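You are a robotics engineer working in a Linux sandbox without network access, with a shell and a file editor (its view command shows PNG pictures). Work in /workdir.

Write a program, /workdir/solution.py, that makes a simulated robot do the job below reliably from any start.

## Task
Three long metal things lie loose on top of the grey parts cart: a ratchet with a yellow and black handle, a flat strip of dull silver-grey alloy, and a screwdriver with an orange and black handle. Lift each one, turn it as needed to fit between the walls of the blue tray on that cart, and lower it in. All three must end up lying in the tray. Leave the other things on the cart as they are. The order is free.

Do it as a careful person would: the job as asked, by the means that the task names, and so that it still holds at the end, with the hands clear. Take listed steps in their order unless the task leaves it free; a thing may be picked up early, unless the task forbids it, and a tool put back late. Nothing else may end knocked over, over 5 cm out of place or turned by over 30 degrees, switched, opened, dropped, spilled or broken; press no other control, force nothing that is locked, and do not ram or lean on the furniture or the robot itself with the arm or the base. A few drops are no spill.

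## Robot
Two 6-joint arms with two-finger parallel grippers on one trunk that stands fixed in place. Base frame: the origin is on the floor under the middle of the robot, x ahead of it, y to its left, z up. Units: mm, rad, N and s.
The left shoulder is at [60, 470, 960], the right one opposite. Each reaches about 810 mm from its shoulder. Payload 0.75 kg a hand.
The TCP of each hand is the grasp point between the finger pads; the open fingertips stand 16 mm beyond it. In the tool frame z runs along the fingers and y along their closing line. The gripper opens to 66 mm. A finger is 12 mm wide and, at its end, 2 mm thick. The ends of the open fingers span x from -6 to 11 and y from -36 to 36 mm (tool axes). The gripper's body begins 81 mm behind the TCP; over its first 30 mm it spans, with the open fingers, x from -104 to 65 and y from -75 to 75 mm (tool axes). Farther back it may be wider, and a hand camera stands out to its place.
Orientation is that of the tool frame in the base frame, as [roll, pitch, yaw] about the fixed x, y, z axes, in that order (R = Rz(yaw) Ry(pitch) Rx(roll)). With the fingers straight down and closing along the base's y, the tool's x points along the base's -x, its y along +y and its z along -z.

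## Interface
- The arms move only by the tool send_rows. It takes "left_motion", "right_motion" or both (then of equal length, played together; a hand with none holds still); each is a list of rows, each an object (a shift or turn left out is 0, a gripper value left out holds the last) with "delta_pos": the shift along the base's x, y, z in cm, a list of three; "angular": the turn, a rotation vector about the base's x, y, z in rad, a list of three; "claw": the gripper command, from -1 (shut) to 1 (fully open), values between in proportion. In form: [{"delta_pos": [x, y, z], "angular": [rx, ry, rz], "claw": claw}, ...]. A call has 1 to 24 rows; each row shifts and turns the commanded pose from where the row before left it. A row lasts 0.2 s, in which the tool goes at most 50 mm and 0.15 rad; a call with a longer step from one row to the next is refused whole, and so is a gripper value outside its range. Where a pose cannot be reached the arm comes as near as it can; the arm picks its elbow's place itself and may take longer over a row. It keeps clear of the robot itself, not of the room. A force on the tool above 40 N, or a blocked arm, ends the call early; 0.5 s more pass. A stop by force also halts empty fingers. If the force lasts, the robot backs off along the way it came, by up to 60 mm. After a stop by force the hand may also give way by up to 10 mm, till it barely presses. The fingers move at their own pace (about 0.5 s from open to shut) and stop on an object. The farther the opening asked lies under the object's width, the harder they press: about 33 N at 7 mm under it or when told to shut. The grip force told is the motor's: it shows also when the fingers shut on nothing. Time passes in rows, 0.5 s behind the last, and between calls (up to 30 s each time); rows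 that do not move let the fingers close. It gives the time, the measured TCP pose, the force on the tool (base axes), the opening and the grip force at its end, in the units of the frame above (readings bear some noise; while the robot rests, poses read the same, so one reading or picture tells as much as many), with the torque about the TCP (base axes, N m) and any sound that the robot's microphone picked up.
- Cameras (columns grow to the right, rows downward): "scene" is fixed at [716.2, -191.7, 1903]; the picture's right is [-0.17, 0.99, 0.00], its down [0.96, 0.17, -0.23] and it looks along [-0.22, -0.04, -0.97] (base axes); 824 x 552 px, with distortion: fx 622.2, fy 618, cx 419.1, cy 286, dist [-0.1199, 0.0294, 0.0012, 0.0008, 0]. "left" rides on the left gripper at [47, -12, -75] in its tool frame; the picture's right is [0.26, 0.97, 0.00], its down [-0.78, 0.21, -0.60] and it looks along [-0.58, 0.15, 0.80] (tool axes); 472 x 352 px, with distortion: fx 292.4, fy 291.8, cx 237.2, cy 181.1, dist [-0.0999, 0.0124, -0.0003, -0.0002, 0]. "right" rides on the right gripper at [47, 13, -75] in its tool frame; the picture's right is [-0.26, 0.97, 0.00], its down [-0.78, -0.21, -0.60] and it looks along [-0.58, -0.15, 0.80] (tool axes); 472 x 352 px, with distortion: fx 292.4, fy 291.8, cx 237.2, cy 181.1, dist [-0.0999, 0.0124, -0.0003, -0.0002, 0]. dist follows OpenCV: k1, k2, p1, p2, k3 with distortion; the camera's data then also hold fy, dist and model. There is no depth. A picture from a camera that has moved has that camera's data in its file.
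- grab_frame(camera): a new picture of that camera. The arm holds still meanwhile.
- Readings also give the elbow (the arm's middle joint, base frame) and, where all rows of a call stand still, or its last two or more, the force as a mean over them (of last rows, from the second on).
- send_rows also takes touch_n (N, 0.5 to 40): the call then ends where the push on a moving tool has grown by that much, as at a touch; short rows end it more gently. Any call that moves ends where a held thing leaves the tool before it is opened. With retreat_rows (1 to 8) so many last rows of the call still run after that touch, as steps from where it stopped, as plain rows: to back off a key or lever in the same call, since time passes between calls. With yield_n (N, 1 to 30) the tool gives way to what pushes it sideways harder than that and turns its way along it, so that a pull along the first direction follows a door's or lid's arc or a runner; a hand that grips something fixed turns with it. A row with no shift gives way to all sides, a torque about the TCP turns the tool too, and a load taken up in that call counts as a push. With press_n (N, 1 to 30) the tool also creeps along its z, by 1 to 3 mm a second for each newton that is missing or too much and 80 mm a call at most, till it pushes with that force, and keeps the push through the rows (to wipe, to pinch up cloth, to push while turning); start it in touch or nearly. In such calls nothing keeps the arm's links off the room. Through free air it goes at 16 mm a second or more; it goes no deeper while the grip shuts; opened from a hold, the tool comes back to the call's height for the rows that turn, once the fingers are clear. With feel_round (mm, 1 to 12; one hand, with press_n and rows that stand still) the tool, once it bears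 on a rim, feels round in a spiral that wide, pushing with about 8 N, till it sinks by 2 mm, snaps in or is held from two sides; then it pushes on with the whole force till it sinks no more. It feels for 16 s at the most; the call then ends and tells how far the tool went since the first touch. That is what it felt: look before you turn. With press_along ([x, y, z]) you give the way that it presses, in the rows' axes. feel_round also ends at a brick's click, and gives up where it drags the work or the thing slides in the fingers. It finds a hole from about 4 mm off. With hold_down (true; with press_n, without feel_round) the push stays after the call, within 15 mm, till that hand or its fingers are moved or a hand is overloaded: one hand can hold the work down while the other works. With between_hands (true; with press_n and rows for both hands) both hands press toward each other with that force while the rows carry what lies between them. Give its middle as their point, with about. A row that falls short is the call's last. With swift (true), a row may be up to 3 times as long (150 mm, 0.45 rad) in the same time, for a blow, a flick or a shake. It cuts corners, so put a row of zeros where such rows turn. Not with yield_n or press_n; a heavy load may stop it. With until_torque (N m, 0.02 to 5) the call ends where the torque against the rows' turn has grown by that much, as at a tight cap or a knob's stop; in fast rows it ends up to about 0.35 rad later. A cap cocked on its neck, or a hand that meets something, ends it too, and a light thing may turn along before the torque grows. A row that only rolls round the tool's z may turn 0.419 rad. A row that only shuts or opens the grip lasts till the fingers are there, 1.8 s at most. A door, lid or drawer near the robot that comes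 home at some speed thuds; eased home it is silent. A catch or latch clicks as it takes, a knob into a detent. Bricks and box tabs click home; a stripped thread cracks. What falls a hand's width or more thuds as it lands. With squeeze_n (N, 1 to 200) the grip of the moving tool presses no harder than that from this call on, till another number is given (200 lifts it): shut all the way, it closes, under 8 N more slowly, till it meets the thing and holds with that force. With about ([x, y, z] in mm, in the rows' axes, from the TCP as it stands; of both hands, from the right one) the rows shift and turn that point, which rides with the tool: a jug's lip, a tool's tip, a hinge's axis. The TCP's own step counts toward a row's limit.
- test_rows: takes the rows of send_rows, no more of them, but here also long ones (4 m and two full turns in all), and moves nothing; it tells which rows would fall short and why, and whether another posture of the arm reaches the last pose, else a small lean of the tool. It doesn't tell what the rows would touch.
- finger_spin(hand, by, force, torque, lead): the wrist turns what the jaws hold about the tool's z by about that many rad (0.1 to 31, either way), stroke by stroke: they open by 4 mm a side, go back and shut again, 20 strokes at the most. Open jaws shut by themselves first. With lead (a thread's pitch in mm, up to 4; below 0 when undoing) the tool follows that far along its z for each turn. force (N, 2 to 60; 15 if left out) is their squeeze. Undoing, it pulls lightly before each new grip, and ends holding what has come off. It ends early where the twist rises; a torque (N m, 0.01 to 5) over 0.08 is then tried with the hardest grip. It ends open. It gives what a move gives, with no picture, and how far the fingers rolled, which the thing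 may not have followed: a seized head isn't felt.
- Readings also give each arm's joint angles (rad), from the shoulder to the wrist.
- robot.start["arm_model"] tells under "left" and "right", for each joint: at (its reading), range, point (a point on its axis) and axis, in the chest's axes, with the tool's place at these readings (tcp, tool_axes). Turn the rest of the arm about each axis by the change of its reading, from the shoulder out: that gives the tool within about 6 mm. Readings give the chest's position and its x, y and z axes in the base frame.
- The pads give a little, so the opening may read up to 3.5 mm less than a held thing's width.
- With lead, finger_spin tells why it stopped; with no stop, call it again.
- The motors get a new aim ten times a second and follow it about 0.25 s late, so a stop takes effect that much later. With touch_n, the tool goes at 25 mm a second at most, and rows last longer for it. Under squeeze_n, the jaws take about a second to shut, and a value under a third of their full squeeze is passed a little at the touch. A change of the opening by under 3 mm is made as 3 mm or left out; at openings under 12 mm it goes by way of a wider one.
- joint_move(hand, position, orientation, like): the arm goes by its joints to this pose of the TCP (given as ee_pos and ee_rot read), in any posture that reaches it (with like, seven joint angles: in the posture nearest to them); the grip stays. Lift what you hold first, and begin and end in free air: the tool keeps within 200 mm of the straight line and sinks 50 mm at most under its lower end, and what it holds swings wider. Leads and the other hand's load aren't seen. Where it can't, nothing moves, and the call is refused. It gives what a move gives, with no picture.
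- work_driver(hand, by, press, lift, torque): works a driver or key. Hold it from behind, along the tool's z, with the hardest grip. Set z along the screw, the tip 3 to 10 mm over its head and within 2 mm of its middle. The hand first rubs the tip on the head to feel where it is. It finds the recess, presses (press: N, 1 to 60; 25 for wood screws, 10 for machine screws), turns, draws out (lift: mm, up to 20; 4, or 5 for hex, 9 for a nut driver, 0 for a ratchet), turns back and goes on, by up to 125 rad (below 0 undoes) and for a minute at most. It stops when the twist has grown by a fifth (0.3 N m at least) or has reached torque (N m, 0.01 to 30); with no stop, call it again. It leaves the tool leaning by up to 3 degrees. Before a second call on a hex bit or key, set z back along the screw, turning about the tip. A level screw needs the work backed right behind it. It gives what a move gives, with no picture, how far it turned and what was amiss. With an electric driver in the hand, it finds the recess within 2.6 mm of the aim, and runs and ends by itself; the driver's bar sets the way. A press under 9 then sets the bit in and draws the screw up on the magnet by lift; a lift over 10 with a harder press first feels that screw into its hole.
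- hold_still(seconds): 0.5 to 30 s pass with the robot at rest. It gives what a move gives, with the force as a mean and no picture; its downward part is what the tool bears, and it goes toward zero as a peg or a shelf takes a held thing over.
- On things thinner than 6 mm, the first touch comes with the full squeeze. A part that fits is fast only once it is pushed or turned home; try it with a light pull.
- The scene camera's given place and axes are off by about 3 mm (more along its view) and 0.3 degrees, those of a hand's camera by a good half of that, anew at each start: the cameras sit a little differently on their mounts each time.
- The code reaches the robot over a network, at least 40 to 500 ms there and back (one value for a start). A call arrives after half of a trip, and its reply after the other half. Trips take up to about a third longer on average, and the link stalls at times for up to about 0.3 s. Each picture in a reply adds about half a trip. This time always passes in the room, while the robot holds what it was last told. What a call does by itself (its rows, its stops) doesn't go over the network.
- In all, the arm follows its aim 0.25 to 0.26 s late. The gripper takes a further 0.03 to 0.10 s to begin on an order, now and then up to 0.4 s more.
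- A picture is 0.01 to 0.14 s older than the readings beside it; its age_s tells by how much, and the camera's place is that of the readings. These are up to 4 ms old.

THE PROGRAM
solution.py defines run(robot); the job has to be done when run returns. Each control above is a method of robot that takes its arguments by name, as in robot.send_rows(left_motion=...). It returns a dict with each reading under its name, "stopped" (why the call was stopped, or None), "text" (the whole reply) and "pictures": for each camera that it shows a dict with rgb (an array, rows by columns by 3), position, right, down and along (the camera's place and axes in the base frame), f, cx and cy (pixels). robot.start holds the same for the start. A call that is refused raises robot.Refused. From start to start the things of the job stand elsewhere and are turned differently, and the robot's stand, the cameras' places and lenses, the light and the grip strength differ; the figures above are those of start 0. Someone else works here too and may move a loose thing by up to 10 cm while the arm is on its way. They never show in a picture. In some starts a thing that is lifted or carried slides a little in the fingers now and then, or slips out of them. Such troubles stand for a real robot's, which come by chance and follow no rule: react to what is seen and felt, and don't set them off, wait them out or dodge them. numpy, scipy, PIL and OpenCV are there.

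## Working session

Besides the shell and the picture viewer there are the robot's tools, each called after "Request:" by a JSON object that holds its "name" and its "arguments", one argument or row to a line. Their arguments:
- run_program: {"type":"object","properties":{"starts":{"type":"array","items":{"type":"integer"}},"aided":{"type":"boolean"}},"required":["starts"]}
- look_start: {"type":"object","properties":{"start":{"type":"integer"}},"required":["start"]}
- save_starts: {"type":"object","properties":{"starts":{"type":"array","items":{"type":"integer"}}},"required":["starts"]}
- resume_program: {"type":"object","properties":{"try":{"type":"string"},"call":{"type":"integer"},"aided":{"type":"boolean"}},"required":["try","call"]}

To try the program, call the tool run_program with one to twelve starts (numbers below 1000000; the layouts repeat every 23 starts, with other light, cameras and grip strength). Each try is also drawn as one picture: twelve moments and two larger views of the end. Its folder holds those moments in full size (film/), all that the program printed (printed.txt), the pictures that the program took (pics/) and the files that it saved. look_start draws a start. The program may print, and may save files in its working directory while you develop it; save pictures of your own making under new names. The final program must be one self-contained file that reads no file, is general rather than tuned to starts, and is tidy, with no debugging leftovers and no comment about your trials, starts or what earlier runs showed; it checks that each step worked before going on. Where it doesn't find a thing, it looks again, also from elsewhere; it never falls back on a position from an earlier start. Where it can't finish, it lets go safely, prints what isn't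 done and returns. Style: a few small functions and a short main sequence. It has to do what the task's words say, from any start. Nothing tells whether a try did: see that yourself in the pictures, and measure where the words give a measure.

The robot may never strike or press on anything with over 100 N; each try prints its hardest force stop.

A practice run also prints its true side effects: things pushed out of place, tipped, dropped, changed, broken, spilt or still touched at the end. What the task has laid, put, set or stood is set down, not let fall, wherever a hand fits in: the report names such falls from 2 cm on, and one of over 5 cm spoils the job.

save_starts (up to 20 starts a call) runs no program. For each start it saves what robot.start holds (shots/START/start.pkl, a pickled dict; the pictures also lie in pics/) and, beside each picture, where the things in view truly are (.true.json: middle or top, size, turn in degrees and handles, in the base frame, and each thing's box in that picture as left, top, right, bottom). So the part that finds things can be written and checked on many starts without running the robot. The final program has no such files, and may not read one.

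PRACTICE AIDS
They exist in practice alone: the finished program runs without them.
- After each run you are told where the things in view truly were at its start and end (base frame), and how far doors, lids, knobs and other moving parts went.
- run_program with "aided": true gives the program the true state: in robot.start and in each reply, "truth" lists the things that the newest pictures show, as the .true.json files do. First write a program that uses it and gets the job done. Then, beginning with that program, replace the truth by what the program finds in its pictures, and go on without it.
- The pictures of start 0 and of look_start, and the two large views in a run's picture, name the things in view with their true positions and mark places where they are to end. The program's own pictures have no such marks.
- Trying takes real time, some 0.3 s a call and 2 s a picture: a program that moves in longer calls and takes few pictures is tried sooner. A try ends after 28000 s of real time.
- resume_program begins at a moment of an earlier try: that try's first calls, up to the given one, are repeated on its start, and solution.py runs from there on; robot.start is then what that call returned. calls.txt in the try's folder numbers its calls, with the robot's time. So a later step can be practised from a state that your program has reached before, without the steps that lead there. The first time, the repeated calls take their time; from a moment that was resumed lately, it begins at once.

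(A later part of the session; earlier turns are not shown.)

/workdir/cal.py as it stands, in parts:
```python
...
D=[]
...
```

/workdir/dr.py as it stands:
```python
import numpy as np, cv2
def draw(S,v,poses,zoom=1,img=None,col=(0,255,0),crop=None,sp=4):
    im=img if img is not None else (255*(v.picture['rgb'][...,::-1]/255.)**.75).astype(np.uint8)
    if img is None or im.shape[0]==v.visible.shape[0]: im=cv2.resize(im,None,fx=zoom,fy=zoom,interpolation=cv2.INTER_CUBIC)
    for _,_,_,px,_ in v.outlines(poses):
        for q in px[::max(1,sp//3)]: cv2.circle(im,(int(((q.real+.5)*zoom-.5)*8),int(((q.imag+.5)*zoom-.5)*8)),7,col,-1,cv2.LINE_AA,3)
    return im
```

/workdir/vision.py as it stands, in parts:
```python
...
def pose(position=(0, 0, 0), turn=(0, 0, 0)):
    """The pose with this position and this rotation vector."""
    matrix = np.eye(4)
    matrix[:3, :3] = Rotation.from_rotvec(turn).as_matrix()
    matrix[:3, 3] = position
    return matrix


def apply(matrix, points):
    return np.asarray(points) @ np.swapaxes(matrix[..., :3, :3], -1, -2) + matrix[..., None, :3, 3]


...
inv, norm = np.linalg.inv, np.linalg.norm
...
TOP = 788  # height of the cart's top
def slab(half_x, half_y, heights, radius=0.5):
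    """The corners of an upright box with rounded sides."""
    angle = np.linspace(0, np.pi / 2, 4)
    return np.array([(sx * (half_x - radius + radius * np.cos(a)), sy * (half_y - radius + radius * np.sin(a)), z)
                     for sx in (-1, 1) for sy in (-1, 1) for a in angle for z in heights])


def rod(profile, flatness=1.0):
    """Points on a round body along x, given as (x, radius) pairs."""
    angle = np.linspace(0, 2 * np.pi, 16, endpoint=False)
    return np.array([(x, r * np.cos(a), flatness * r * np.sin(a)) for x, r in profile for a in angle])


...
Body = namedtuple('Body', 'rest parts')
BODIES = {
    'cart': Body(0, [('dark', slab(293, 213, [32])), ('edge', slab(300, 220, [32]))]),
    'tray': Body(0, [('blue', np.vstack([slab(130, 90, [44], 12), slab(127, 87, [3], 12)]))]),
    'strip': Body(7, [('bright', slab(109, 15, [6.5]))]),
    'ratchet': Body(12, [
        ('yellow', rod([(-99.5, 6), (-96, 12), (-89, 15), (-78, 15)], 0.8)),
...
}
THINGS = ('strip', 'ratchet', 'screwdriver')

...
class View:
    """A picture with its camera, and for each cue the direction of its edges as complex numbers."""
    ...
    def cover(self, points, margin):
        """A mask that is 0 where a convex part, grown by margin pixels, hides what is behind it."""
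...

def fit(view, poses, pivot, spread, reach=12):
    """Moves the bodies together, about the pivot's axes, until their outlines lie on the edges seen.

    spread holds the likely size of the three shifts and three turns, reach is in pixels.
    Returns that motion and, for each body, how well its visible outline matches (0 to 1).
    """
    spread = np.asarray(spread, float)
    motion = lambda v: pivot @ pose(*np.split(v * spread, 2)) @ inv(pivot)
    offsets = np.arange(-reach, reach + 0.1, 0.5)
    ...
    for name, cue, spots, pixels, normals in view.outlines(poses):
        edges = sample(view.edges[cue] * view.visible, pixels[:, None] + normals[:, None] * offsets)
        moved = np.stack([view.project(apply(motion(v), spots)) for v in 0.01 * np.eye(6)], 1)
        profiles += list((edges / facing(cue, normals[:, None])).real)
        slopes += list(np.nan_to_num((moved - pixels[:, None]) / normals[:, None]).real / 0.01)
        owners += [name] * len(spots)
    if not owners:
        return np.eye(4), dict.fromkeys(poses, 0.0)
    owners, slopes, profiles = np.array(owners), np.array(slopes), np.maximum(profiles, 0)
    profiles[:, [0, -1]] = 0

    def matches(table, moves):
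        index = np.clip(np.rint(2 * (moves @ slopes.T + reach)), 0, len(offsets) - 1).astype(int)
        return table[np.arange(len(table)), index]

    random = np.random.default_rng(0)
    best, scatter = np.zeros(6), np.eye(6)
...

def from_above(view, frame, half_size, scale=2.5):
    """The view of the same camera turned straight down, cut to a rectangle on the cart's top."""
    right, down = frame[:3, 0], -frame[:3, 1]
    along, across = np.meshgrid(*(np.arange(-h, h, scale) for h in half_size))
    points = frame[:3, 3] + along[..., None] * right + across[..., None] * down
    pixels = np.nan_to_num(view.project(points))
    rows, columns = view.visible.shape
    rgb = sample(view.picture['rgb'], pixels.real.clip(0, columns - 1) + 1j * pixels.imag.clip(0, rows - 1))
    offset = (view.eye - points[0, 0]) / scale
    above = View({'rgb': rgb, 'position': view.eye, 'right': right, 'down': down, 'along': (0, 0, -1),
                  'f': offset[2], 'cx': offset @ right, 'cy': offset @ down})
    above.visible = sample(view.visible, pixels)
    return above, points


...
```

View /workdir/r.png

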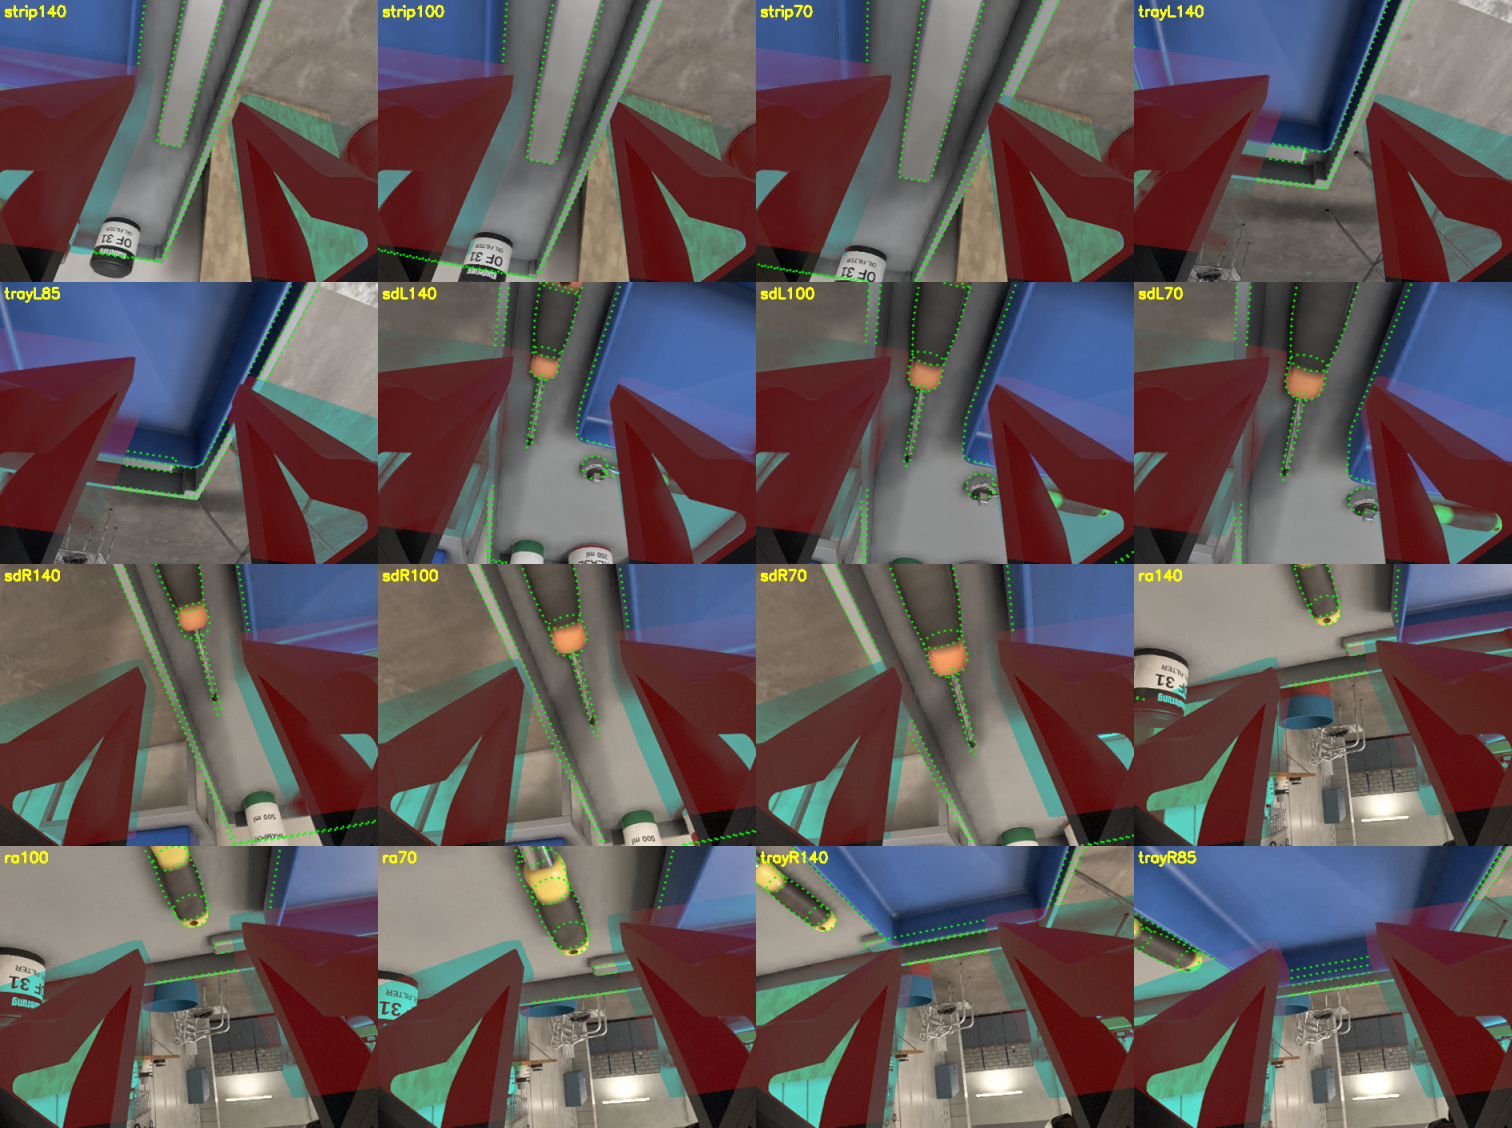

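```bash
cd /workdir; rm r.png; sed -n '1,15p' cal.py > data.py; cat > t4.py <<'E'
from data import *
from dr import draw
out=[]
for i in (13,16+12,32+10,32+7):
    tag,v,tool,U,m=D[i]
    out.append(draw(S,v,{k:m@q for k,q in U.items()},2,sp=6)[:480,240:])
cv2.imwrite('r.png',np.vstack([np.hstack(out[:2]),np.hstack(out[2:])]))
E
python3 t4.py
```

```text
(no output)
```

View /workdir/r.png

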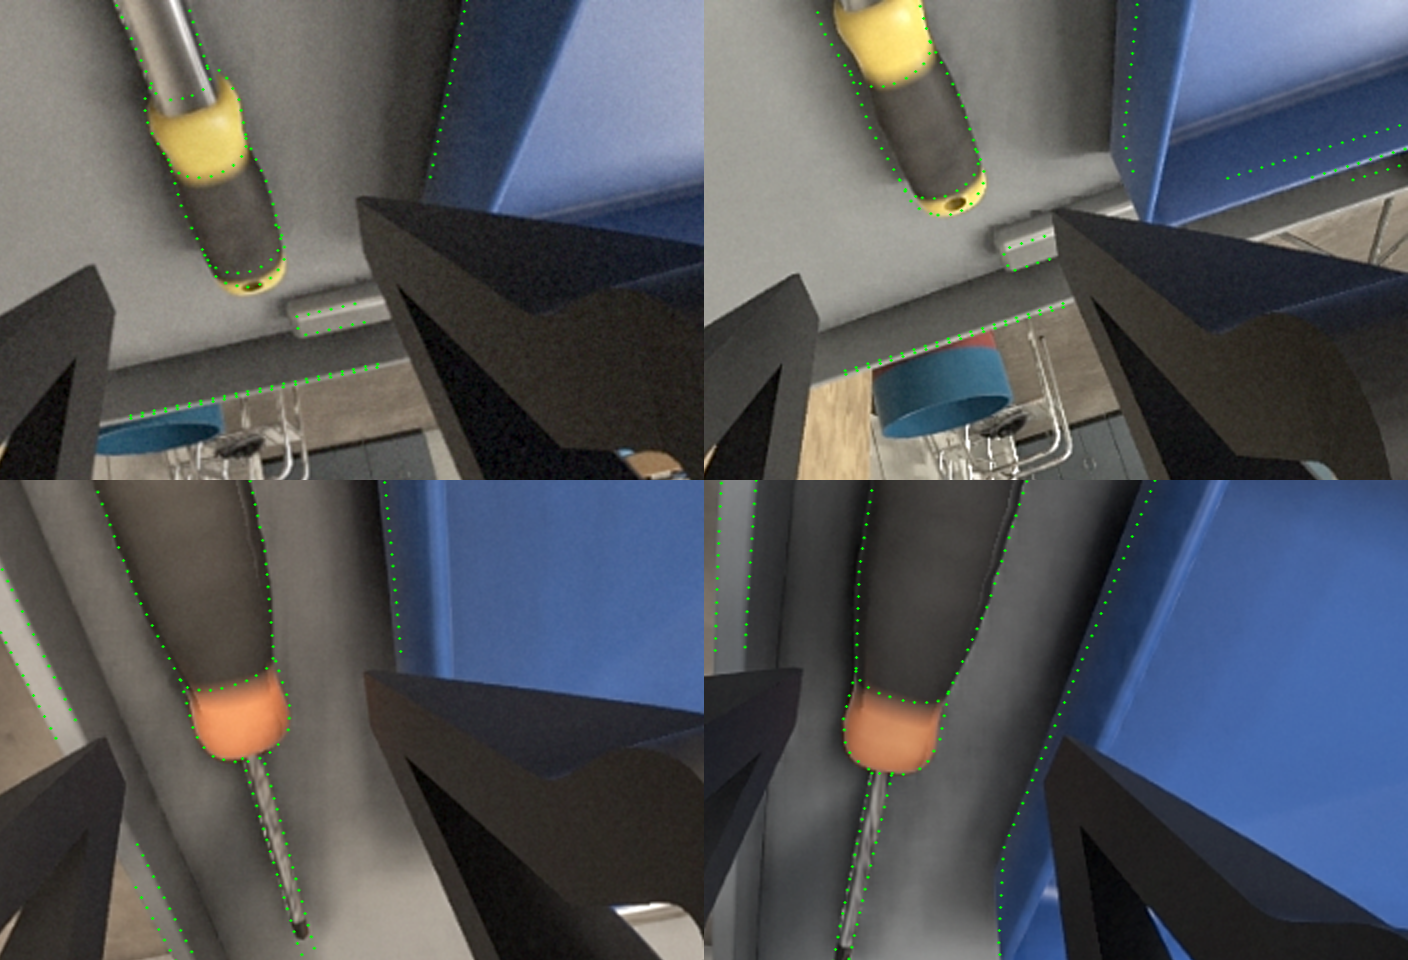

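```bash
cd /workdir; python3 - <<'E'
s=open('vision.py').read()
a=s.index("    owners, slopes, profiles = np.array(owners)"); b=s.index("def from_above")
s=s[:a]+"""    best, match = slide_onto_peaks(np.array(slopes), np.maximum(profiles, 0), offsets)
    owned = {name: match[np.array(owners) == name] for name in poses}
    return motion(best), {name: values.sum() / max(20, len(values)) for name, values in owned.items()}


"""+s[b:]
s=s.replace('''def fit(''','''def slide_onto_peaks(slopes, profiles, offsets):
    """The likeliest vector v for which each offset slopes @ v lies on a peak of its profile.

    Runs mean shift, coarse to fine, from many guesses at once. Returns v and the values met.
    """
    each = np.arange(len(slopes))
    nearest = lambda moves: np.rint(2 * (moves @ slopes.T - offsets[0])).astype(int).clip(0, len(offsets) - 1)
    products = (slopes[:, :, None] * slopes[:, None]).reshape(-1, 36)
    moves = np.random.default_rng(0).normal(size=(40 + len(offsets), 6))
    for blur in np.r_[np.geomspace(offsets[-1] / 6, 1, 12), 1, 1, 1]:
        density, moment = (gaussian_filter1d(profiles ** 3 * factor, 2 * blur, mode='constant') + 1e-9
                           for factor in (1, offsets))
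        density[:, [0, -1]] = moment[:, [0, -1]] = 1e-9
        index = nearest(moves)
        trust = 0.1 / blur ** 2 / (density[each, index] + 0.03)
        normal = ((trust * density[each, index]) @ products).reshape(-1, 6, 6) + np.eye(6)
        moves = np.linalg.solve(normal, ((trust * moment[each, index]) @ slopes)[..., None])[..., 0]
    worth = 0.1 * np.log(density[each, nearest(moves)] + 0.03).sum(1) - 0.5 * (moves ** 2).sum(1)
    best = moves[worth.argmax()]
    return best, profiles[each, nearest(best)]


def fit(''',1)
s=s.replace('''    return np.array([(x, r * np.cos(a), flatness * r * np.sin(a)) for x, r in profile for a in angle])''','''    ring = np.c_[np.cos(angle), np.sin(angle)]
    ring /= norm(ring, squareness, axis=1, keepdims=True)
    return np.array([(x, r * y, flatness * r * z) for x, r in profile for y, z in ring])''').replace("flatness=1.0)","flatness=1.0, squareness=2.0)")
s=s.replace("np.vstack([slab(130, 90, [44], 12), slab(127, 87, [3], 12)])","slab(130, 90, [2, 44], 12)")
open('vision.py','w').write(s)
E
cat > cal.py <<'E'
from data import *
par=dict(rim=0,rimz=44,bot=0,botz=2,rad=12,sw=15,sl=109,sz=6.5,rf=.8,rq=2.6,r1=-78,r2=-20,r3=6,rc=12,rg=14.5,rs=7,sf=.9,sq=2.4,s1=-80,s2=-24,s3=2,sc=13.5,sg=16.5,ss=3,st=102)
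def setp(p):
    B=S.BODIES; globals().update(p)
    B['tray']=Body(0,[('blue',np.vstack([slab(130+rim,90+rim,[rimz],rad),slab(130-bot,90-bot,[botz],rad)]))])
    B['strip']=Body(7,[('bright',slab(sl,sw,[sz]))])
    B['ratchet']=Body(12, [
        ('yellow', rod([(-99.5, 6), (-96, 12), (-89, 15), (r1, 15)], rf,rq)),
        ('dark', rod([(r1, rg), (-45, rg), (r2, rc-.5)], rf,rq)),
        ('yellow', rod([(r2, rc-.5), (r3-10, rc+.3), (r3-3, rc-1), (r3, rc-4)], rf,rq)),
        ('edge', rod([(r3, rs), (68, rs)], 0.6)),
        ('edge', slab(17, 17, [-5, 5], 17) + (83, 0, 0))])
    B['screwdriver']=Body(15, [
        ('orange', rod([(-102, 7), (-98, 14), (-91, 17), (s1, 17)], sf,sq)),
        ('dark', rod([(s1, sg+.2), (-50, sg-.2), (s2, sc-.7)], sf,sq)),
        ('orange', rod([(s2, sc-.7), (s3-11, sc+.5), (s3-4, sc-1), (s3, 8)], sf,sq)),
        ('edge', rod([(s3, ss), (st, ss)]))])
def ev(p,sel,upd=False):
    setp(p); tot=[]
    for d in D:
        tag,v,tool,U,m=d
        if sel not in tag: continue
        m2,s_=fit(v,{k:m@q for k,q in U.items()},pose(tool[:3,3]),(3,3,3,.012,.012,.012),8)
        tot.append([s_[k] for k in ('tray','cart','strip','ratchet','screwdriver')])
    return np.mean(tot,0)
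def table():
    np.set_printoptions(precision=1); setp(par)
    for d in D:
        tag,v,tool,U,m=d; d[4],_=fit(v,U,pose(tool[:3,3]),(7,7,5,.04,.04,.03),50)
    for i in range(16):
        print(f'{D[i][0]:9s}',*[f'{(inv(m)@tool)[:3,3]-tool[:3,3]} {np.degrees(Rotation.from_matrix(inv(m)[:3,:3]).as_rotvec())} |' for tag,v,tool,U,m in D[i::16]])
np.set_printoptions(precision=3)
for sel,k,vals in (('','bot',(-1,0,1,2)),('','rimz',(43,44,45)),('ra1','rf',(.7,.8,.9)),('ra1','rq',(2,2.6,3.5)),('ra1','r1',(-81,-78,-75)),('ra1','r2',(-23,-20,-17)),('ra','r3',(4,6,8,10)),('ra1','rc',(11,12,13)),('ra1','rg',(13.7,14.5,15.3)),('ra7','rs',(6,7,8)),
  ('sd','sq',(2,2.4,3)),('sd','s2',(-27,-24,-21)),('sd','s3',(-2,0,2,4)),('sd','sc',(12.7,13.5,14.3)),('sd','sg',(15.7,16.5,17.3)),('sd','ss',(2.5,3,3.5)),('strip','sw',(14.5,15,15.5))):
    r=[ev({**par,k:x},sel) for x in vals]; par[k]=vals[np.argmax(np.sum(r,1))]; print(k,vals,np.sum(r,1),par[k],flush=True)
table()
E
export OMP_NUM_THREADS=1; time python3 cal.py
```

```text
bot (-1, 0, 1, 2) [1.949 2.055 2.1   2.105] 2
rimz (43, 44, 45) [2.086 2.105 2.094] 44
rf (0.7, 0.8, 0.9) [2.038 2.084 2.095] 0.9
rq (2, 2.6, 3.5) [2.147 2.095 2.149] 3.5
r1 (-81, -78, -75) [2.113 2.149 2.106] -78
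r2 (-23, -20, -17) [2.091 2.149 2.131] -20
r3 (4, 6, 8, 10) [2.14  2.137 2.134 2.134] 4
rc (11, 12, 13) [2.12  2.154 2.137] 12
rg (13.7, 14.5, 15.3) [2.094 2.154 2.189] 15.3
rs (6, 7, 8) [1.92  1.926 1.937] 8
sq (2, 2.4, 3) [1.891 1.887 1.871] 2
s2 (-27, -24, -21) [1.841 1.891 1.908] -21
s3 (-2, 0, 2, 4) [1.888 1.902 1.908 1.894] 2
sc (12.7, 13.5, 14.3) [1.913 1.908 1.871] 12.7
sg (15.7, 16.5, 17.3) [1.871 1.913 1.911] 16.5
ss (2.5, 3, 3.5) [1.931 1.913 1.897] 2.5
sw (14.5, 15, 15.5) [2.398 2.388 2.372] 14.5
strip140  [3.3 6.5 3.6] [-1.9 -0.7 -1.9] | [-0.  -0.4  6.8] [-3.3 -2.9  2.3] | [0.6 3.6 1.9] [ 0.8  0.1 -1.8] |
strip100  [-0.5  2.6  2.7] [ 0.8 -2.7 -1.6] | [-0.3 -1.5  6.9] [-2.7 -3.3  2.3] | [1.3 5.  1.8] [ 0.6  0.3 -1.6] |
strip70   [2.4 0.6 3.3] [ 0.9 -2.5 -1.4] | [ 0.1 -2.3  6.7] [-2.  -3.9  2.4] | [0.4 7.1 1.6] [ 0.1  0.  -1.8] |
trayL140  [ 1.  -1.8  2.6] [-0.3  1.9 -2.4] | [ -3.2 -13.4   3.9] [-3.5 -1.4  0.6] | [-3.4  2.7  4.4] [ 1.   2.4 -1. ] |
trayL85   [-2.7 -3.7  4.2] [-0.7  1.5 -2.2] | [ -4.9 -12.9   0.5] [-3.  -1.7  0.5] | [-4.1  2.3  4.4] [ 0.9  2.1 -0.9] |
sdL140    [1.9 0.8 4.2] [-1.1  0.5 -2. ] | [ -8.8 -11.6   7.6] [-4.3 -1.1  0.9] | [5.1 9.6 1.7] [-0.6  0.7 -1.4] |
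sdL100    [ 2.9 -0.3  5.1] [-1.   0.7 -1.9] | [ -9.7 -10.7   6.3] [-1.6  3.1  0. ] | [6.  7.9 2.4] [-0.1  1.  -1.4] |
sdL70     [ 2.3 -0.3  5.1] [-0.9  0.5 -1.7] | [-11.3  -8.7   9.1] [-4.5 -0.8  0.6] | [4.2 7.2 2.2] [ 0.8  0.1 -1.2] |
sdR140    [ 4.4 -0.4  2.2] [-1.3  1.5  0.9] | [-8.2  3.7  2.4] [-1.1 -0.5 -1.7] | [5.5 4.1 1.9] [-2.8 -3.7 -0.8] |
sdR100    [ 2.4 -2.   1.4] [-1.1  0.5  1. ] | [-1.4 -0.4  4.4] [ 0.6  2.1 -2.8] | [6.1 2.9 1.8] [-2.2 -2.5 -0.7] |
sdR70     [ 2.2 -2.1  1.4] [-0.6  0.5  0.9] | [-0.4 -1.1  4.5] [ 0.9  2.5 -3.1] | [5.1 3.3 1.6] [-2.4 -2.6 -0.2] |
ra140     [ 0.8  5.1 -6.3] [-0.3 -0.6 -0.2] | [ 0.4 -1.  -3.5] [ 3.9  2.5 -3. ] | [-0.2  9.2 -3.9] [-1.7 -3.2  0.5] |
ra100     [-0.6  2.5 -1. ] [-1.1 -0.4  0.3] | [-1.5 -1.   0.3] [ 1.4  0.4 -1.5] | [ 1.7 12.1 -4.2] [-1.3 -2.8  0.7] |
ra70      [ 2.9  7.6 -6. ] [-0.5 -0.9 -0.2] | [ 5.3  0.3 -2.7] [ 4.   2.8 -2.9] | [-9.8  7.   8.8] [-2.9 -1.3  0.5] |
trayR140  [ 1.8 -0.9 -1.3] [-0.4  0.1  0.8] | [-1.5 -7.3  0.8] [ 2.3  3.5 -2.7] | [-9.3  8.9  3.2] [-1.3 -4.   0.1] |
trayR85   [-3.5 -4.5 -1.7] [-0.1 -0.5  0.2] | [-1.1 -7.7 -0.1] [ 2.   3.  -2.3] | [-13.6   3.    1.8] [-0.2 -3.9  0.3] |
real	0m47.042s
user	0m46.701s
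sys	0m0.324s
```

```bash
cd /workdir; python3 - <<'E'
s=open('vision.py').read()
a=s.index("    'tray': Body"); b=s.index("THINGS = ")
s=s[:a]+"""    'tray': Body(0, [('blue', np.vstack([slab(130, 90, [44], 12), slab(128.5, 88.5, [2], 12)]))]),
    'strip': Body(7, [('bright', slab(109, 14.7, [6.5]))]),
    'ratchet': Body(12, [
        ('yellow', rod([(-99.5, 6), (-96, 12), (-89, 15), (-78, 15)], 0.82, 3)),
        ('dark', rod([(-78, 15), (-45, 15), (-20, 11.5)], 0.82, 3)),
        ('yellow', rod([(-20, 11.5), (-5, 12.3), (2, 11), (5, 8)], 0.82, 3)),
        ('edge', rod([(5, 7.3), (68, 7.3)], 0.6)),
        ('edge', slab(17, 17, [-5, 5], 17) + (83, 0, 0))]),
    'screwdriver': Body(15, [
        ('orange', rod([(-102, 7), (-98, 14), (-91, 17), (-80, 17)], 0.9)),
        ('dark', rod([(-80, 17), (-50, 16.5), (-22, 12.3)], 0.9)),
        ('orange', rod([(-22, 12.3), (-9, 13.5), (-2, 12), (2, 8)], 0.9)),
        ('edge', rod([(2, 2.8), (102, 2.8)]))]),
}
"""+s[b:]
open('vision.py','w').write(s)
E
cat > arm.py <<'E'


# ---------------------------------------------------------------- arms

SHOULDERS = {'left': np.array([60.0, 470, 960]), 'right': np.array([60.0, -470, 960])}
ARM_LENGTH = 606   # shoulder to wrist, stretched
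HAND_LENGTH = 200  # wrist to TCP
FULL_GAP = 66
FINGER = np.array([(x, y, z) for z, xs, ys in ((16, (-4, 9), (0, 2)), (-20, (-13, 17), (2, 17)),
                                               (-42, (-19, 26), (4, 26)), (-65, (-22, 30), (6, 28)))
                   for x in xs for y in ys], float)
DOWNWARD = pose(turn=(0, np.pi, 0))


def wrist(tool):
    return tool[..., :3, 3] - HAND_LENGTH * tool[..., :3, 2]


def posture(side, tool):
    """For tool poses: the wrist's distance from the shoulder, the arm's bearing and the last joint's angle."""
    x, y, z = np.moveaxis(wrist(tool) - SHOULDERS[side], -1, 0)
    stretch, bearing = np.sqrt(x * x + y * y + z * z), np.arctan2(y, x)
    slope = np.arcsin(z / stretch) - np.arccos(np.minimum(stretch / ARM_LENGTH, 1))
    forearm = np.stack([np.cos(bearing), np.sin(bearing), np.tan(slope)], -1)
    twist = np.arctan2(-np.sum(forearm * tool[..., :3, 1], -1), -np.sum(forearm * tool[..., :3, 0], -1))
    return stretch, bearing, twist


def turn_between(start, end):
    return Rotation.from_matrix(end[:3, :3] @ start[:3, :3].T).as_rotvec()


class Arm:
    """One arm, with what is known of its two errors: command to reading, and reading to the map."""

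    def __init__(self, robot, side):
        self.robot, self.side, self.reply = robot, side, robot.start
        self.command = self.reading
        self.from_map = np.eye(4)

    @property
    def reading(self):
        turn = Rotation.from_euler('xyz', self.reply[self.side + '_ee_rot']).as_rotvec()
        return pose(self.reply[self.side + '_ee_pos'], turn)

    @property
    def tool(self):
        return inv(self.from_map) @ self.reading

    @property
    def gap(self):
        return self.reply[self.side + '_finger_gap']

    def send(self, rows, **options):
        self.reply = self.robot.send_rows(**{self.side + '_motion': rows}, **options)
        if self.reply['stopped'] or 'out of reach' in self.reply['text']:
            print('STOP', self.reply['stopped'], self.reply['text'][:200])
            self.command = self.reading
            return False
        return True

    def grip(self, gap, **options):
        return self.send([{'claw': 2 * gap / FULL_GAP - 1}, {'delta_pos': [0, 0, 0]}], **options)

    def path(self, end, step):
        """Poses from the command to this one. The wrist goes straight and turns within its range."""
        start = self.command
        spin = sum(posture(self.side, end)[1:]) - sum(posture(self.side, start)[1:])
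        lean = turn_between(start, pose(turn=(0, 0, -spin)) @ end)
        shift = wrist(end) - wrist(start)
        count = int((norm(shift) + 300 * (abs(spin) + norm(lean))) / step) + 1
        return [pose(wrist(start) + t * shift, (0, 0, t * spin)) @ pose(turn=t * lean) @ pose(-start[:3, 3])
                @ start @ pose((0, 0, HAND_LENGTH)) for t in np.linspace(0, 1, count + 1)]

    def drive(self, end, step):
        path = self.path(end, step)
        rows = [{'delta_pos': ((b - a)[:3, 3] / 10).tolist(), 'angular': turn_between(a, b).tolist()}
                for a, b in zip(path, path[1:])]
        self.command = end
        return all(self.send(rows[i:i + 24]) for i in range(0, len(rows), 24))

    def move(self, target, step=35):
        return self.drive(self.from_map @ target, step)

    def steer(self, target, step=8):
        """Moves by what is missing to the target, which makes up for the arm's sag."""
        wanted = self.from_map @ target
        end = pose(turn=turn_between(self.reading, wanted)) @ self.command
        end[:3, 3] = (self.command + wanted - self.reading)[:3, 3]
        return self.drive(end, step)

    def look(self):
        view = View(self.robot.grab_frame(camera=self.side)['pictures'][self.side])
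        for sign in (-1, 1):
            view.visible &= view.cover(apply(self.reading, (FINGER + (0, self.gap / 2, 0)) * (1, sign, 1)), 6)
        return view

    def locate(self, view, world, doubt):
        for scale in (doubt, 0.2):
            seen = {name: self.from_map @ place for name, place in world.items()}
            spread = scale * np.array([9, 9, 5, 0.04, 0.04, 0.03])
            motion, match = fit(view, seen, pose(self.reading[:3, 3]), spread, round(55 * scale))
            self.from_map = motion @ self.from_map
        return match
E
cat > lab2.py <<'E'


import pickle
np.set_printoptions(precision=1,suppress=True,linewidth=200)
N={'ratchet':'ratchet','parts tray':'tray','dull alloy trim strip':'strip','cross screwdriver':'screwdriver'}
def truth(t):
    T={}
    for x in t:
        if x['name'] in N:
            n=N[x['name']]; T[n]=pose([*x['centre'][:2],TOP+BODIES[n].rest],(0,0,np.radians(x['yaw']+(90 if n=='tray' else 0))))
    return T
def rel(a,b):
    d=inv(a)@b; return f'{d[:3,3]} {np.degrees(Rotation.from_matrix(d[:3,:3]).as_rotvec())}'
E
cat vision.py arm.py lab2.py > solution.py; cat >> solution.py <<'E'
def run(robot):
    A={h:Arm(robot,h) for h in SHOULDERS}; W=truth(robot.start['truth']); W['cart']=W['tray']@pose((0,-190,0),(0,0,-np.pi/2))
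    for h,sg in (('left',1),('right',-1)): A[h].move(pose((300,420*sg,1060))@DOWNWARD)
    if W['tray'][1,3]>100: jobs=[('left','strip',s,0,p) for s,p in ((0,15),(-25,15),(-45,25),(-65,10))]
    else: jobs=[('right','ratchet',s,1,22) for s in (-40,-8,25,50)]+[('right','screwdriver',s,0,0) for s in (-60,-35,-10)]
    for h,n,s,flip,pitch in jobs:
        a=A[h]; print('==',n,s,pitch); pr=np.radians(pitch)
        hz=2+16*np.cos(pr)+9*np.sin(pr)-BODIES[n].rest
        F=W[n]@pose((s,0,hz),(0,0,np.pi*flip)); O=pose(turn=(0,-pr,0))@DOWNWARD; G=F@O
        up=lambda z:pose((0,0,z))@G
        a.grip(46); a.move(up(110)); a.move(up(75),15)
        for z,d in ((45,1),(20,.4),(0,.4),(-6,.4),(None,.4)):
            v=a.look(); m=a.locate(v,W,d); cv2.imwrite(f'x_{n}{s}_{z}.jpg',v.picture['rgb'][...,::-1])
            print('  at',rel(F,a.tool@inv(O)),'read',rel(F,a.reading@inv(O)),'cmd',(inv(F)@a.command)[:3,3],round(m[n],2))
            if z is not None: a.steer(up(z))
        a.grip(0); print('  gap',a.gap,a.reply[h+'_finger_force'])
        c=a.command; a.drive(pose((0,0,80))@c,8)
        r=robot.grab_frame(camera=h); cv2.imwrite(f'x_{n}{s}_up.jpg',r['pictures'][h]['rgb'][...,::-1]); r=robot.grab_frame(camera='scene') if n not in truth(r['truth']) else r
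        print('  up',a.gap,(inv(F)@a.tool)[:3,3],[(x['tilt'],x['foot_top_z']) for x in r['truth'] if N.get(x['name'])==n])
        a.drive(pose((0,0,4))@c,6); a.grip(46); a.drive(pose((0,0,100))@c,15)
        W.update(truth(robot.grab_frame(camera=h)['truth']))
E
```

```text
(no output)
```

Request:
{"name": "run_program", "arguments": {
  "starts": [3,14],
  "aided": true
}}

```text
start 3: the program ran to its end; ended at 101 s after 78 calls; force stops 0; side effects: none; picture: runs/006_start3/film.png
truly, at the start (base frame, mm): ratchet middle [556.0, 48.0, 804.0], turned -134.0 degrees; parts tray middle [441.0, 159.0, 811.0], turned -44.0 degrees; dull alloy trim strip middle [591.0, 257.0, 795.0], turned -44.0 degrees; cross screwdriver middle [348.0, 5.0, 803.0], turned -44.0 degrees; shampoo bottle middle [652.0, -241.0, 885.0], turned -134.0 degrees
truly, at the end (base frame, mm): ratchet middle [558.0, 45.0, 804.0], turned -134.0 degrees; parts tray middle [437.0, 152.0, 811.0], turned -43.0 degrees; dull alloy trim strip middle [585.0, 255.0, 795.0], turned -42.0 degrees; cross screwdriver middle [350.0, 3.0, 803.0], turned -44.0 degrees; shampoo bottle middle [655.0, -243.0, 885.0], turned -134.0 degrees
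== strip 0 15
  at [ 1.6 -2.1 79.8] [ 1.  -1.9  3.4] read [-2.5  0.8 77.6] [-0.6 -0.2  0. ] cmd [ 0.  0. 75.] 0.86
  at [-1.2 -2.3 40. ] [-0.8  0.3 -0. ] read [-5.5 -1.6 38.4] [-2.2  2.2 -3.5] cmd [-2.5  1.3 40.2] 0.85
  at [ 1.4  1.1 24.2] [ 0.7 -0.6  0.1] read [-3.4  1.2 22.8] [-1.2  1.2 -3.5] cmd [-1.9  3.  20.2] 0.8
  at [ 2.1 -0.   3.4] [ 0.8 -0.4 -0.5] read [-4.3 -1.1  2.5] [-1.3  1.6 -3.9] cmd [-4.1  1.2 -3.9] 0.76
  at [ 3.6 -2.5 -1. ] [ 0.7 -0.4 -0.2] read [-3.7 -3.8 -1.7] [-2.2  1.4 -3.6] cmd [ -6.5   1.  -13.2] 0.79
  gap 31.5 32.7
  up 31.2 [-7.7 -5.8 40.9] [(4, [830.0, 847.0])]
== strip -25 15
  at [-3.5 -2.6 77.2] [-0.1  0.2  0.2] read [-7.2  3.6 74.1] [-3.8  1.9 -3.4] cmd [-4.6  4.4 75. ] 0.81
  at [ 1.1  2.5 49.4] [-0.2 -0.6  0.2] read [-3.3  5.6 46.5] [-3.7  1.4 -3.4] cmd [-2.   4.7 42.7] 0.7
  at [-0.1  1.4 18. ] [ 0.3 -0.3  0. ] read [-5.4  1.6 17.4] [-3.3  1.5 -3.7] cmd [-4.3  0.5 13.6] 0.71
  at [ 0.3 -0.4  2.5] [-0.   0.5 -0. ] read [-5.3 -1.7  1.3] [-3.5  1.9 -3.9] cmd [-4.8 -2.1 -4.3] 0.73
  at [ 2.7 -1.9 -0.9] [ 0.6 -0.3  0.3] read [-3.1 -3.2 -1.3] [-3.4  1.1 -3.6] cmd [ -5.3  -2.1 -12.8] 0.74
  gap 31.5 32.6
  up 31.2 [-7.6 -8.  43. ] [(5, [831.0, 850.0])]
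== strip -45 25
  at [ 1.9 -3.5 83.2] [ 0.  -0.2 -0.5] read [-3.4  4.7 78. ] [-5.   1.1 -4.3] cmd [-3.6  5.6 74.9] 0.76
  at [-0.9  1.4 43.2] [-0.  -0.6  0.3] read [-7.   4.3 39.7] [-4.8  1.1 -3.6] cmd [-6.3  5.8 36.6] 0.69
  at [-2.6  2.6 18.5] [-0.3 -0.2  0. ] read [-8.7  2.  16.4] [-5.   1.6 -3.5] cmd [-6.3  2.4 13.6] 0.67
  at [ 1.5 -0.6  1.2] [ 0.   0.2 -0.6] read [-5.4 -3.4 -0.2] [-4.4  1.9 -4. ] cmd [-4.5 -1.8 -4.6] 0.66
  at [ 3.4 -0.8  0.9] [-0.5 -0.4 -0.3] read [-3.4 -3.5 -1.4] [-4.4  1.2 -3.6] cmd [ -6.2  -1.7 -11.8] 0.75
  gap 31.9 32.7
  up 31.3 [-7.6 -7.7 47.3] [(5, [833.0, 852.0])]
== strip -65 10
  at [-5.4 -3.3 78.7] [-0.  -0.7  0.5] read [-7.   4.1 76.1] [-4.5  1.  -3.1] cmd [-4.6  3.7 73.1] 0.73
  at [-0.1 -1.  43.5] [-0.6 -0.4 -0. ] read [-1.8  3.  41.7] [-4.8  1.6 -3.6] cmd [-0.   4.  39.1] 0.67
  at [ 0.1  2.1 18.6] [-1.  -0.5 -0.9] read [-1.6  2.4 18.5] [-4.3  1.9 -4. ] cmd [-0.7  3.3 15.7] 0.66
  at [ 0.1  1.2 -0.2] [-0.6  0.4 -0.2] read [-3.7 -0.8 -0.4] [-3.1  2.4 -3.4] cmd [-1.8  0.1 -2.8] 0.74
  at [ 0.9  1.3 -0.8] [-0.5 -0.3  0.7] read [-1.9 -0.2 -1.3] [-2.5  1.7 -2.5] cmd [-2.2 -1.3 -8.5] 0.74
  gap 31.5 32.6
  up 31.2 [-8.1 -5.9 48.7] [(3, [837.0, 855.0])]

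start 14: the program ran to its end; ended at 198 s after 135 calls; force stops 1, the hardest at 40 N; side effects: none; picture: runs/006_start14/film.png
truly, at the start (base frame, mm): ratchet middle [578.0, -111.0, 804.0], turned -136.0 degrees; parts tray middle [467.0, 5.0, 811.0], turned -46.0 degrees; dull alloy trim strip middle [621.0, 97.0, 795.0], turned -46.0 degrees; cross screwdriver middle [369.0, -146.0, 803.0], turned -46.0 degrees
truly, at the end (base frame, mm): ratchet middle [511.0, -199.0, 804.0], turned -137.0 degrees; parts tray middle [468.0, 5.0, 811.0], turned -46.0 degrees; dull alloy trim strip middle [621.0, 97.0, 795.0], turned -46.0 degrees; cross screwdriver middle [362.0, -153.0, 803.0], turned -51.0 degrees; shampoo bottle middle [665.0, -402.0, 885.0], turned -136.0 degrees; grease tin middle [751.0, -305.0, 828.0], turned -136.0 degrees
 [-2.   1.2  6.5] cmd [-11.4  -5.6  23.5] 0.34
  at [-0.2 -1.6  2.3] [ 0.4  0.2 -0.4] read [-13.7  -5.8   8.5] [-1.9  1.1  6.4] cmd [-13.1  -4.1   0.7] 0.28
  at [ 1.4 -1.2 -5.6] [0.2 0.2 0.4] read [-13.2  -4.8  -0.3] [-2.2  1.   6.8] cmd [-13.3  -2.8  -7.7] 0.25
  gap 14.6 29.4
  up 14.6 [-5.1  1.4 48.5] [(22, [783.0, 889.0])]
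== screwdriver -60 0
  at [ -8.2 -29.8  98.9] [-1.5 -2.5  0.5] read [  6.  -36.4  79.2] [-0.8 -3.2  7.3] cmd [  4.6 -35.4  72.8] 0.26
  at [-7.8 -2.4 42.2] [-0.9  0.  -0.8] read [11.8 -8.3 23. ] [-0.2 -0.8  6.6] cmd [ 9.8 -4.3 19.3] 0.24
  at [-1.7  6.  20.1] [ 0.5 -0.1 -0.1] read [18.7 -1.6  4. ] [ 1.  -0.6  7.1] cmd [17.4 -0.6 -2.8] 0.27
  at [ 0.5  8.6 15. ] [ 2.4  0.1 -0. ] read [19.9  1.4  0. ] [ 2.8 -0.4  7.1] cmd [ 20.   -6.2 -23. ] 0.25
STOP stopped in row 5 (right hand): the force on the tool passed its limit at 40 N (the readings are from after the stop); the commanded pose is now the measured one time: 134.8
left_ee_pos: [303.3, 420.4, 1061.4]
left_ee_rot: [-3.137, -0.007, -3.14]
left_force: [-0.6, 1.2, -0.4]
left_moment: [-0.1, 0.04, -0.01]
left_finger_gap: 66.0
left_finger_force: 0.0
left_jo
  at [ 0.1  9.2 14.9] [ 2.3  0.1 -0.2] read [19.7  1.9  0.1] [ 2.9 -0.3  7.1] cmd [19.7  1.9  0.1] 0.24
  gap 31.0 29.1
  up 31.0 [ 0.9  7.7 79.4] [(6, [852.0, 886.0])]
== screwdriver -35 0
  at [16.1  4.8 68.6] [ 0.1 -2.9  1.8] read [18.9  0.4 68.4] [ 1.4 -0.5  7.6] cmd [20.3 -3.3 60.4] 0.44
  at [ 2.9 -1.3 46.4] [ 0.2 -0.2 -0.3] read [ 5.7 -4.5 46.5] [1.3 1.8 5.6] cmd [ 3.7 -9.4 37.4] 0.43
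  at [-0.  -2.3 17.7] [ 0.   0.7 -0.5] read [ 0.7 -5.1 18.6] [1.3 2.2 5.6] cmd [-0.2 -7.9 11.2] 0.44
  at [-1.3  1.3  2.9] [ 0.9  0.7 -0.3] read [-0.4 -0.8  4.5] [1.5 1.8 6.3] cmd [-0.9 -5.1 -6.5] 0.41
  at [-1.   2.7 -1.7] [ 0.8  0.  -1.4] read [-0.4  1.2 -0.1] [1.5 1.2 6.4] cmd [  0.3  -6.2 -15.5] 0.54
  gap 30.1 28.9
  up 29.8 [-2.2 -6.8 49.8] [(18, [836.0, 877.0])]
== screwdriver -10 0
  at [-2.6  6.  84.2] [ 1.5 -1.7  1.6] read [ 0.2  4.1 85.3] [1.5 1.  7.5] cmd [ 2.5  1.2 76.1] 0.46
  at [ 1.1 -1.1 44.1] [0.2 0.2 0.4] read [ 2.4 -2.4 45.2] [0.2 2.5 6.2] cmd [ 4.  -4.7 36.8] 0.47
  at [ 1.9  1.2 20. ] [0.1 0.4 0. ] read [ 2.3 -0.2 21.5] [-0.3  2.5  5.6] cmd [ 1.9 -3.8 12.8] 0.41
  at [-1.3  3.1  6.1] [2.  0.4 0.2] read [-0.9  2.   7.4] [0.7 2.2 5.7] cmd [-0.7 -5.3 -7.1] 0.4
  at [-0.9  4.8  0.5] [1.8 0.6 0. ] read [-0.6  3.7  2.2] [0.4 1.7 6. ] cmd [  0.6  -8.6 -19.2] 0.4
  gap 25.1 28.8
  up 25.1 [ -1.7 -11.3  47. ] [(16, [834.0, 874.0])]
```

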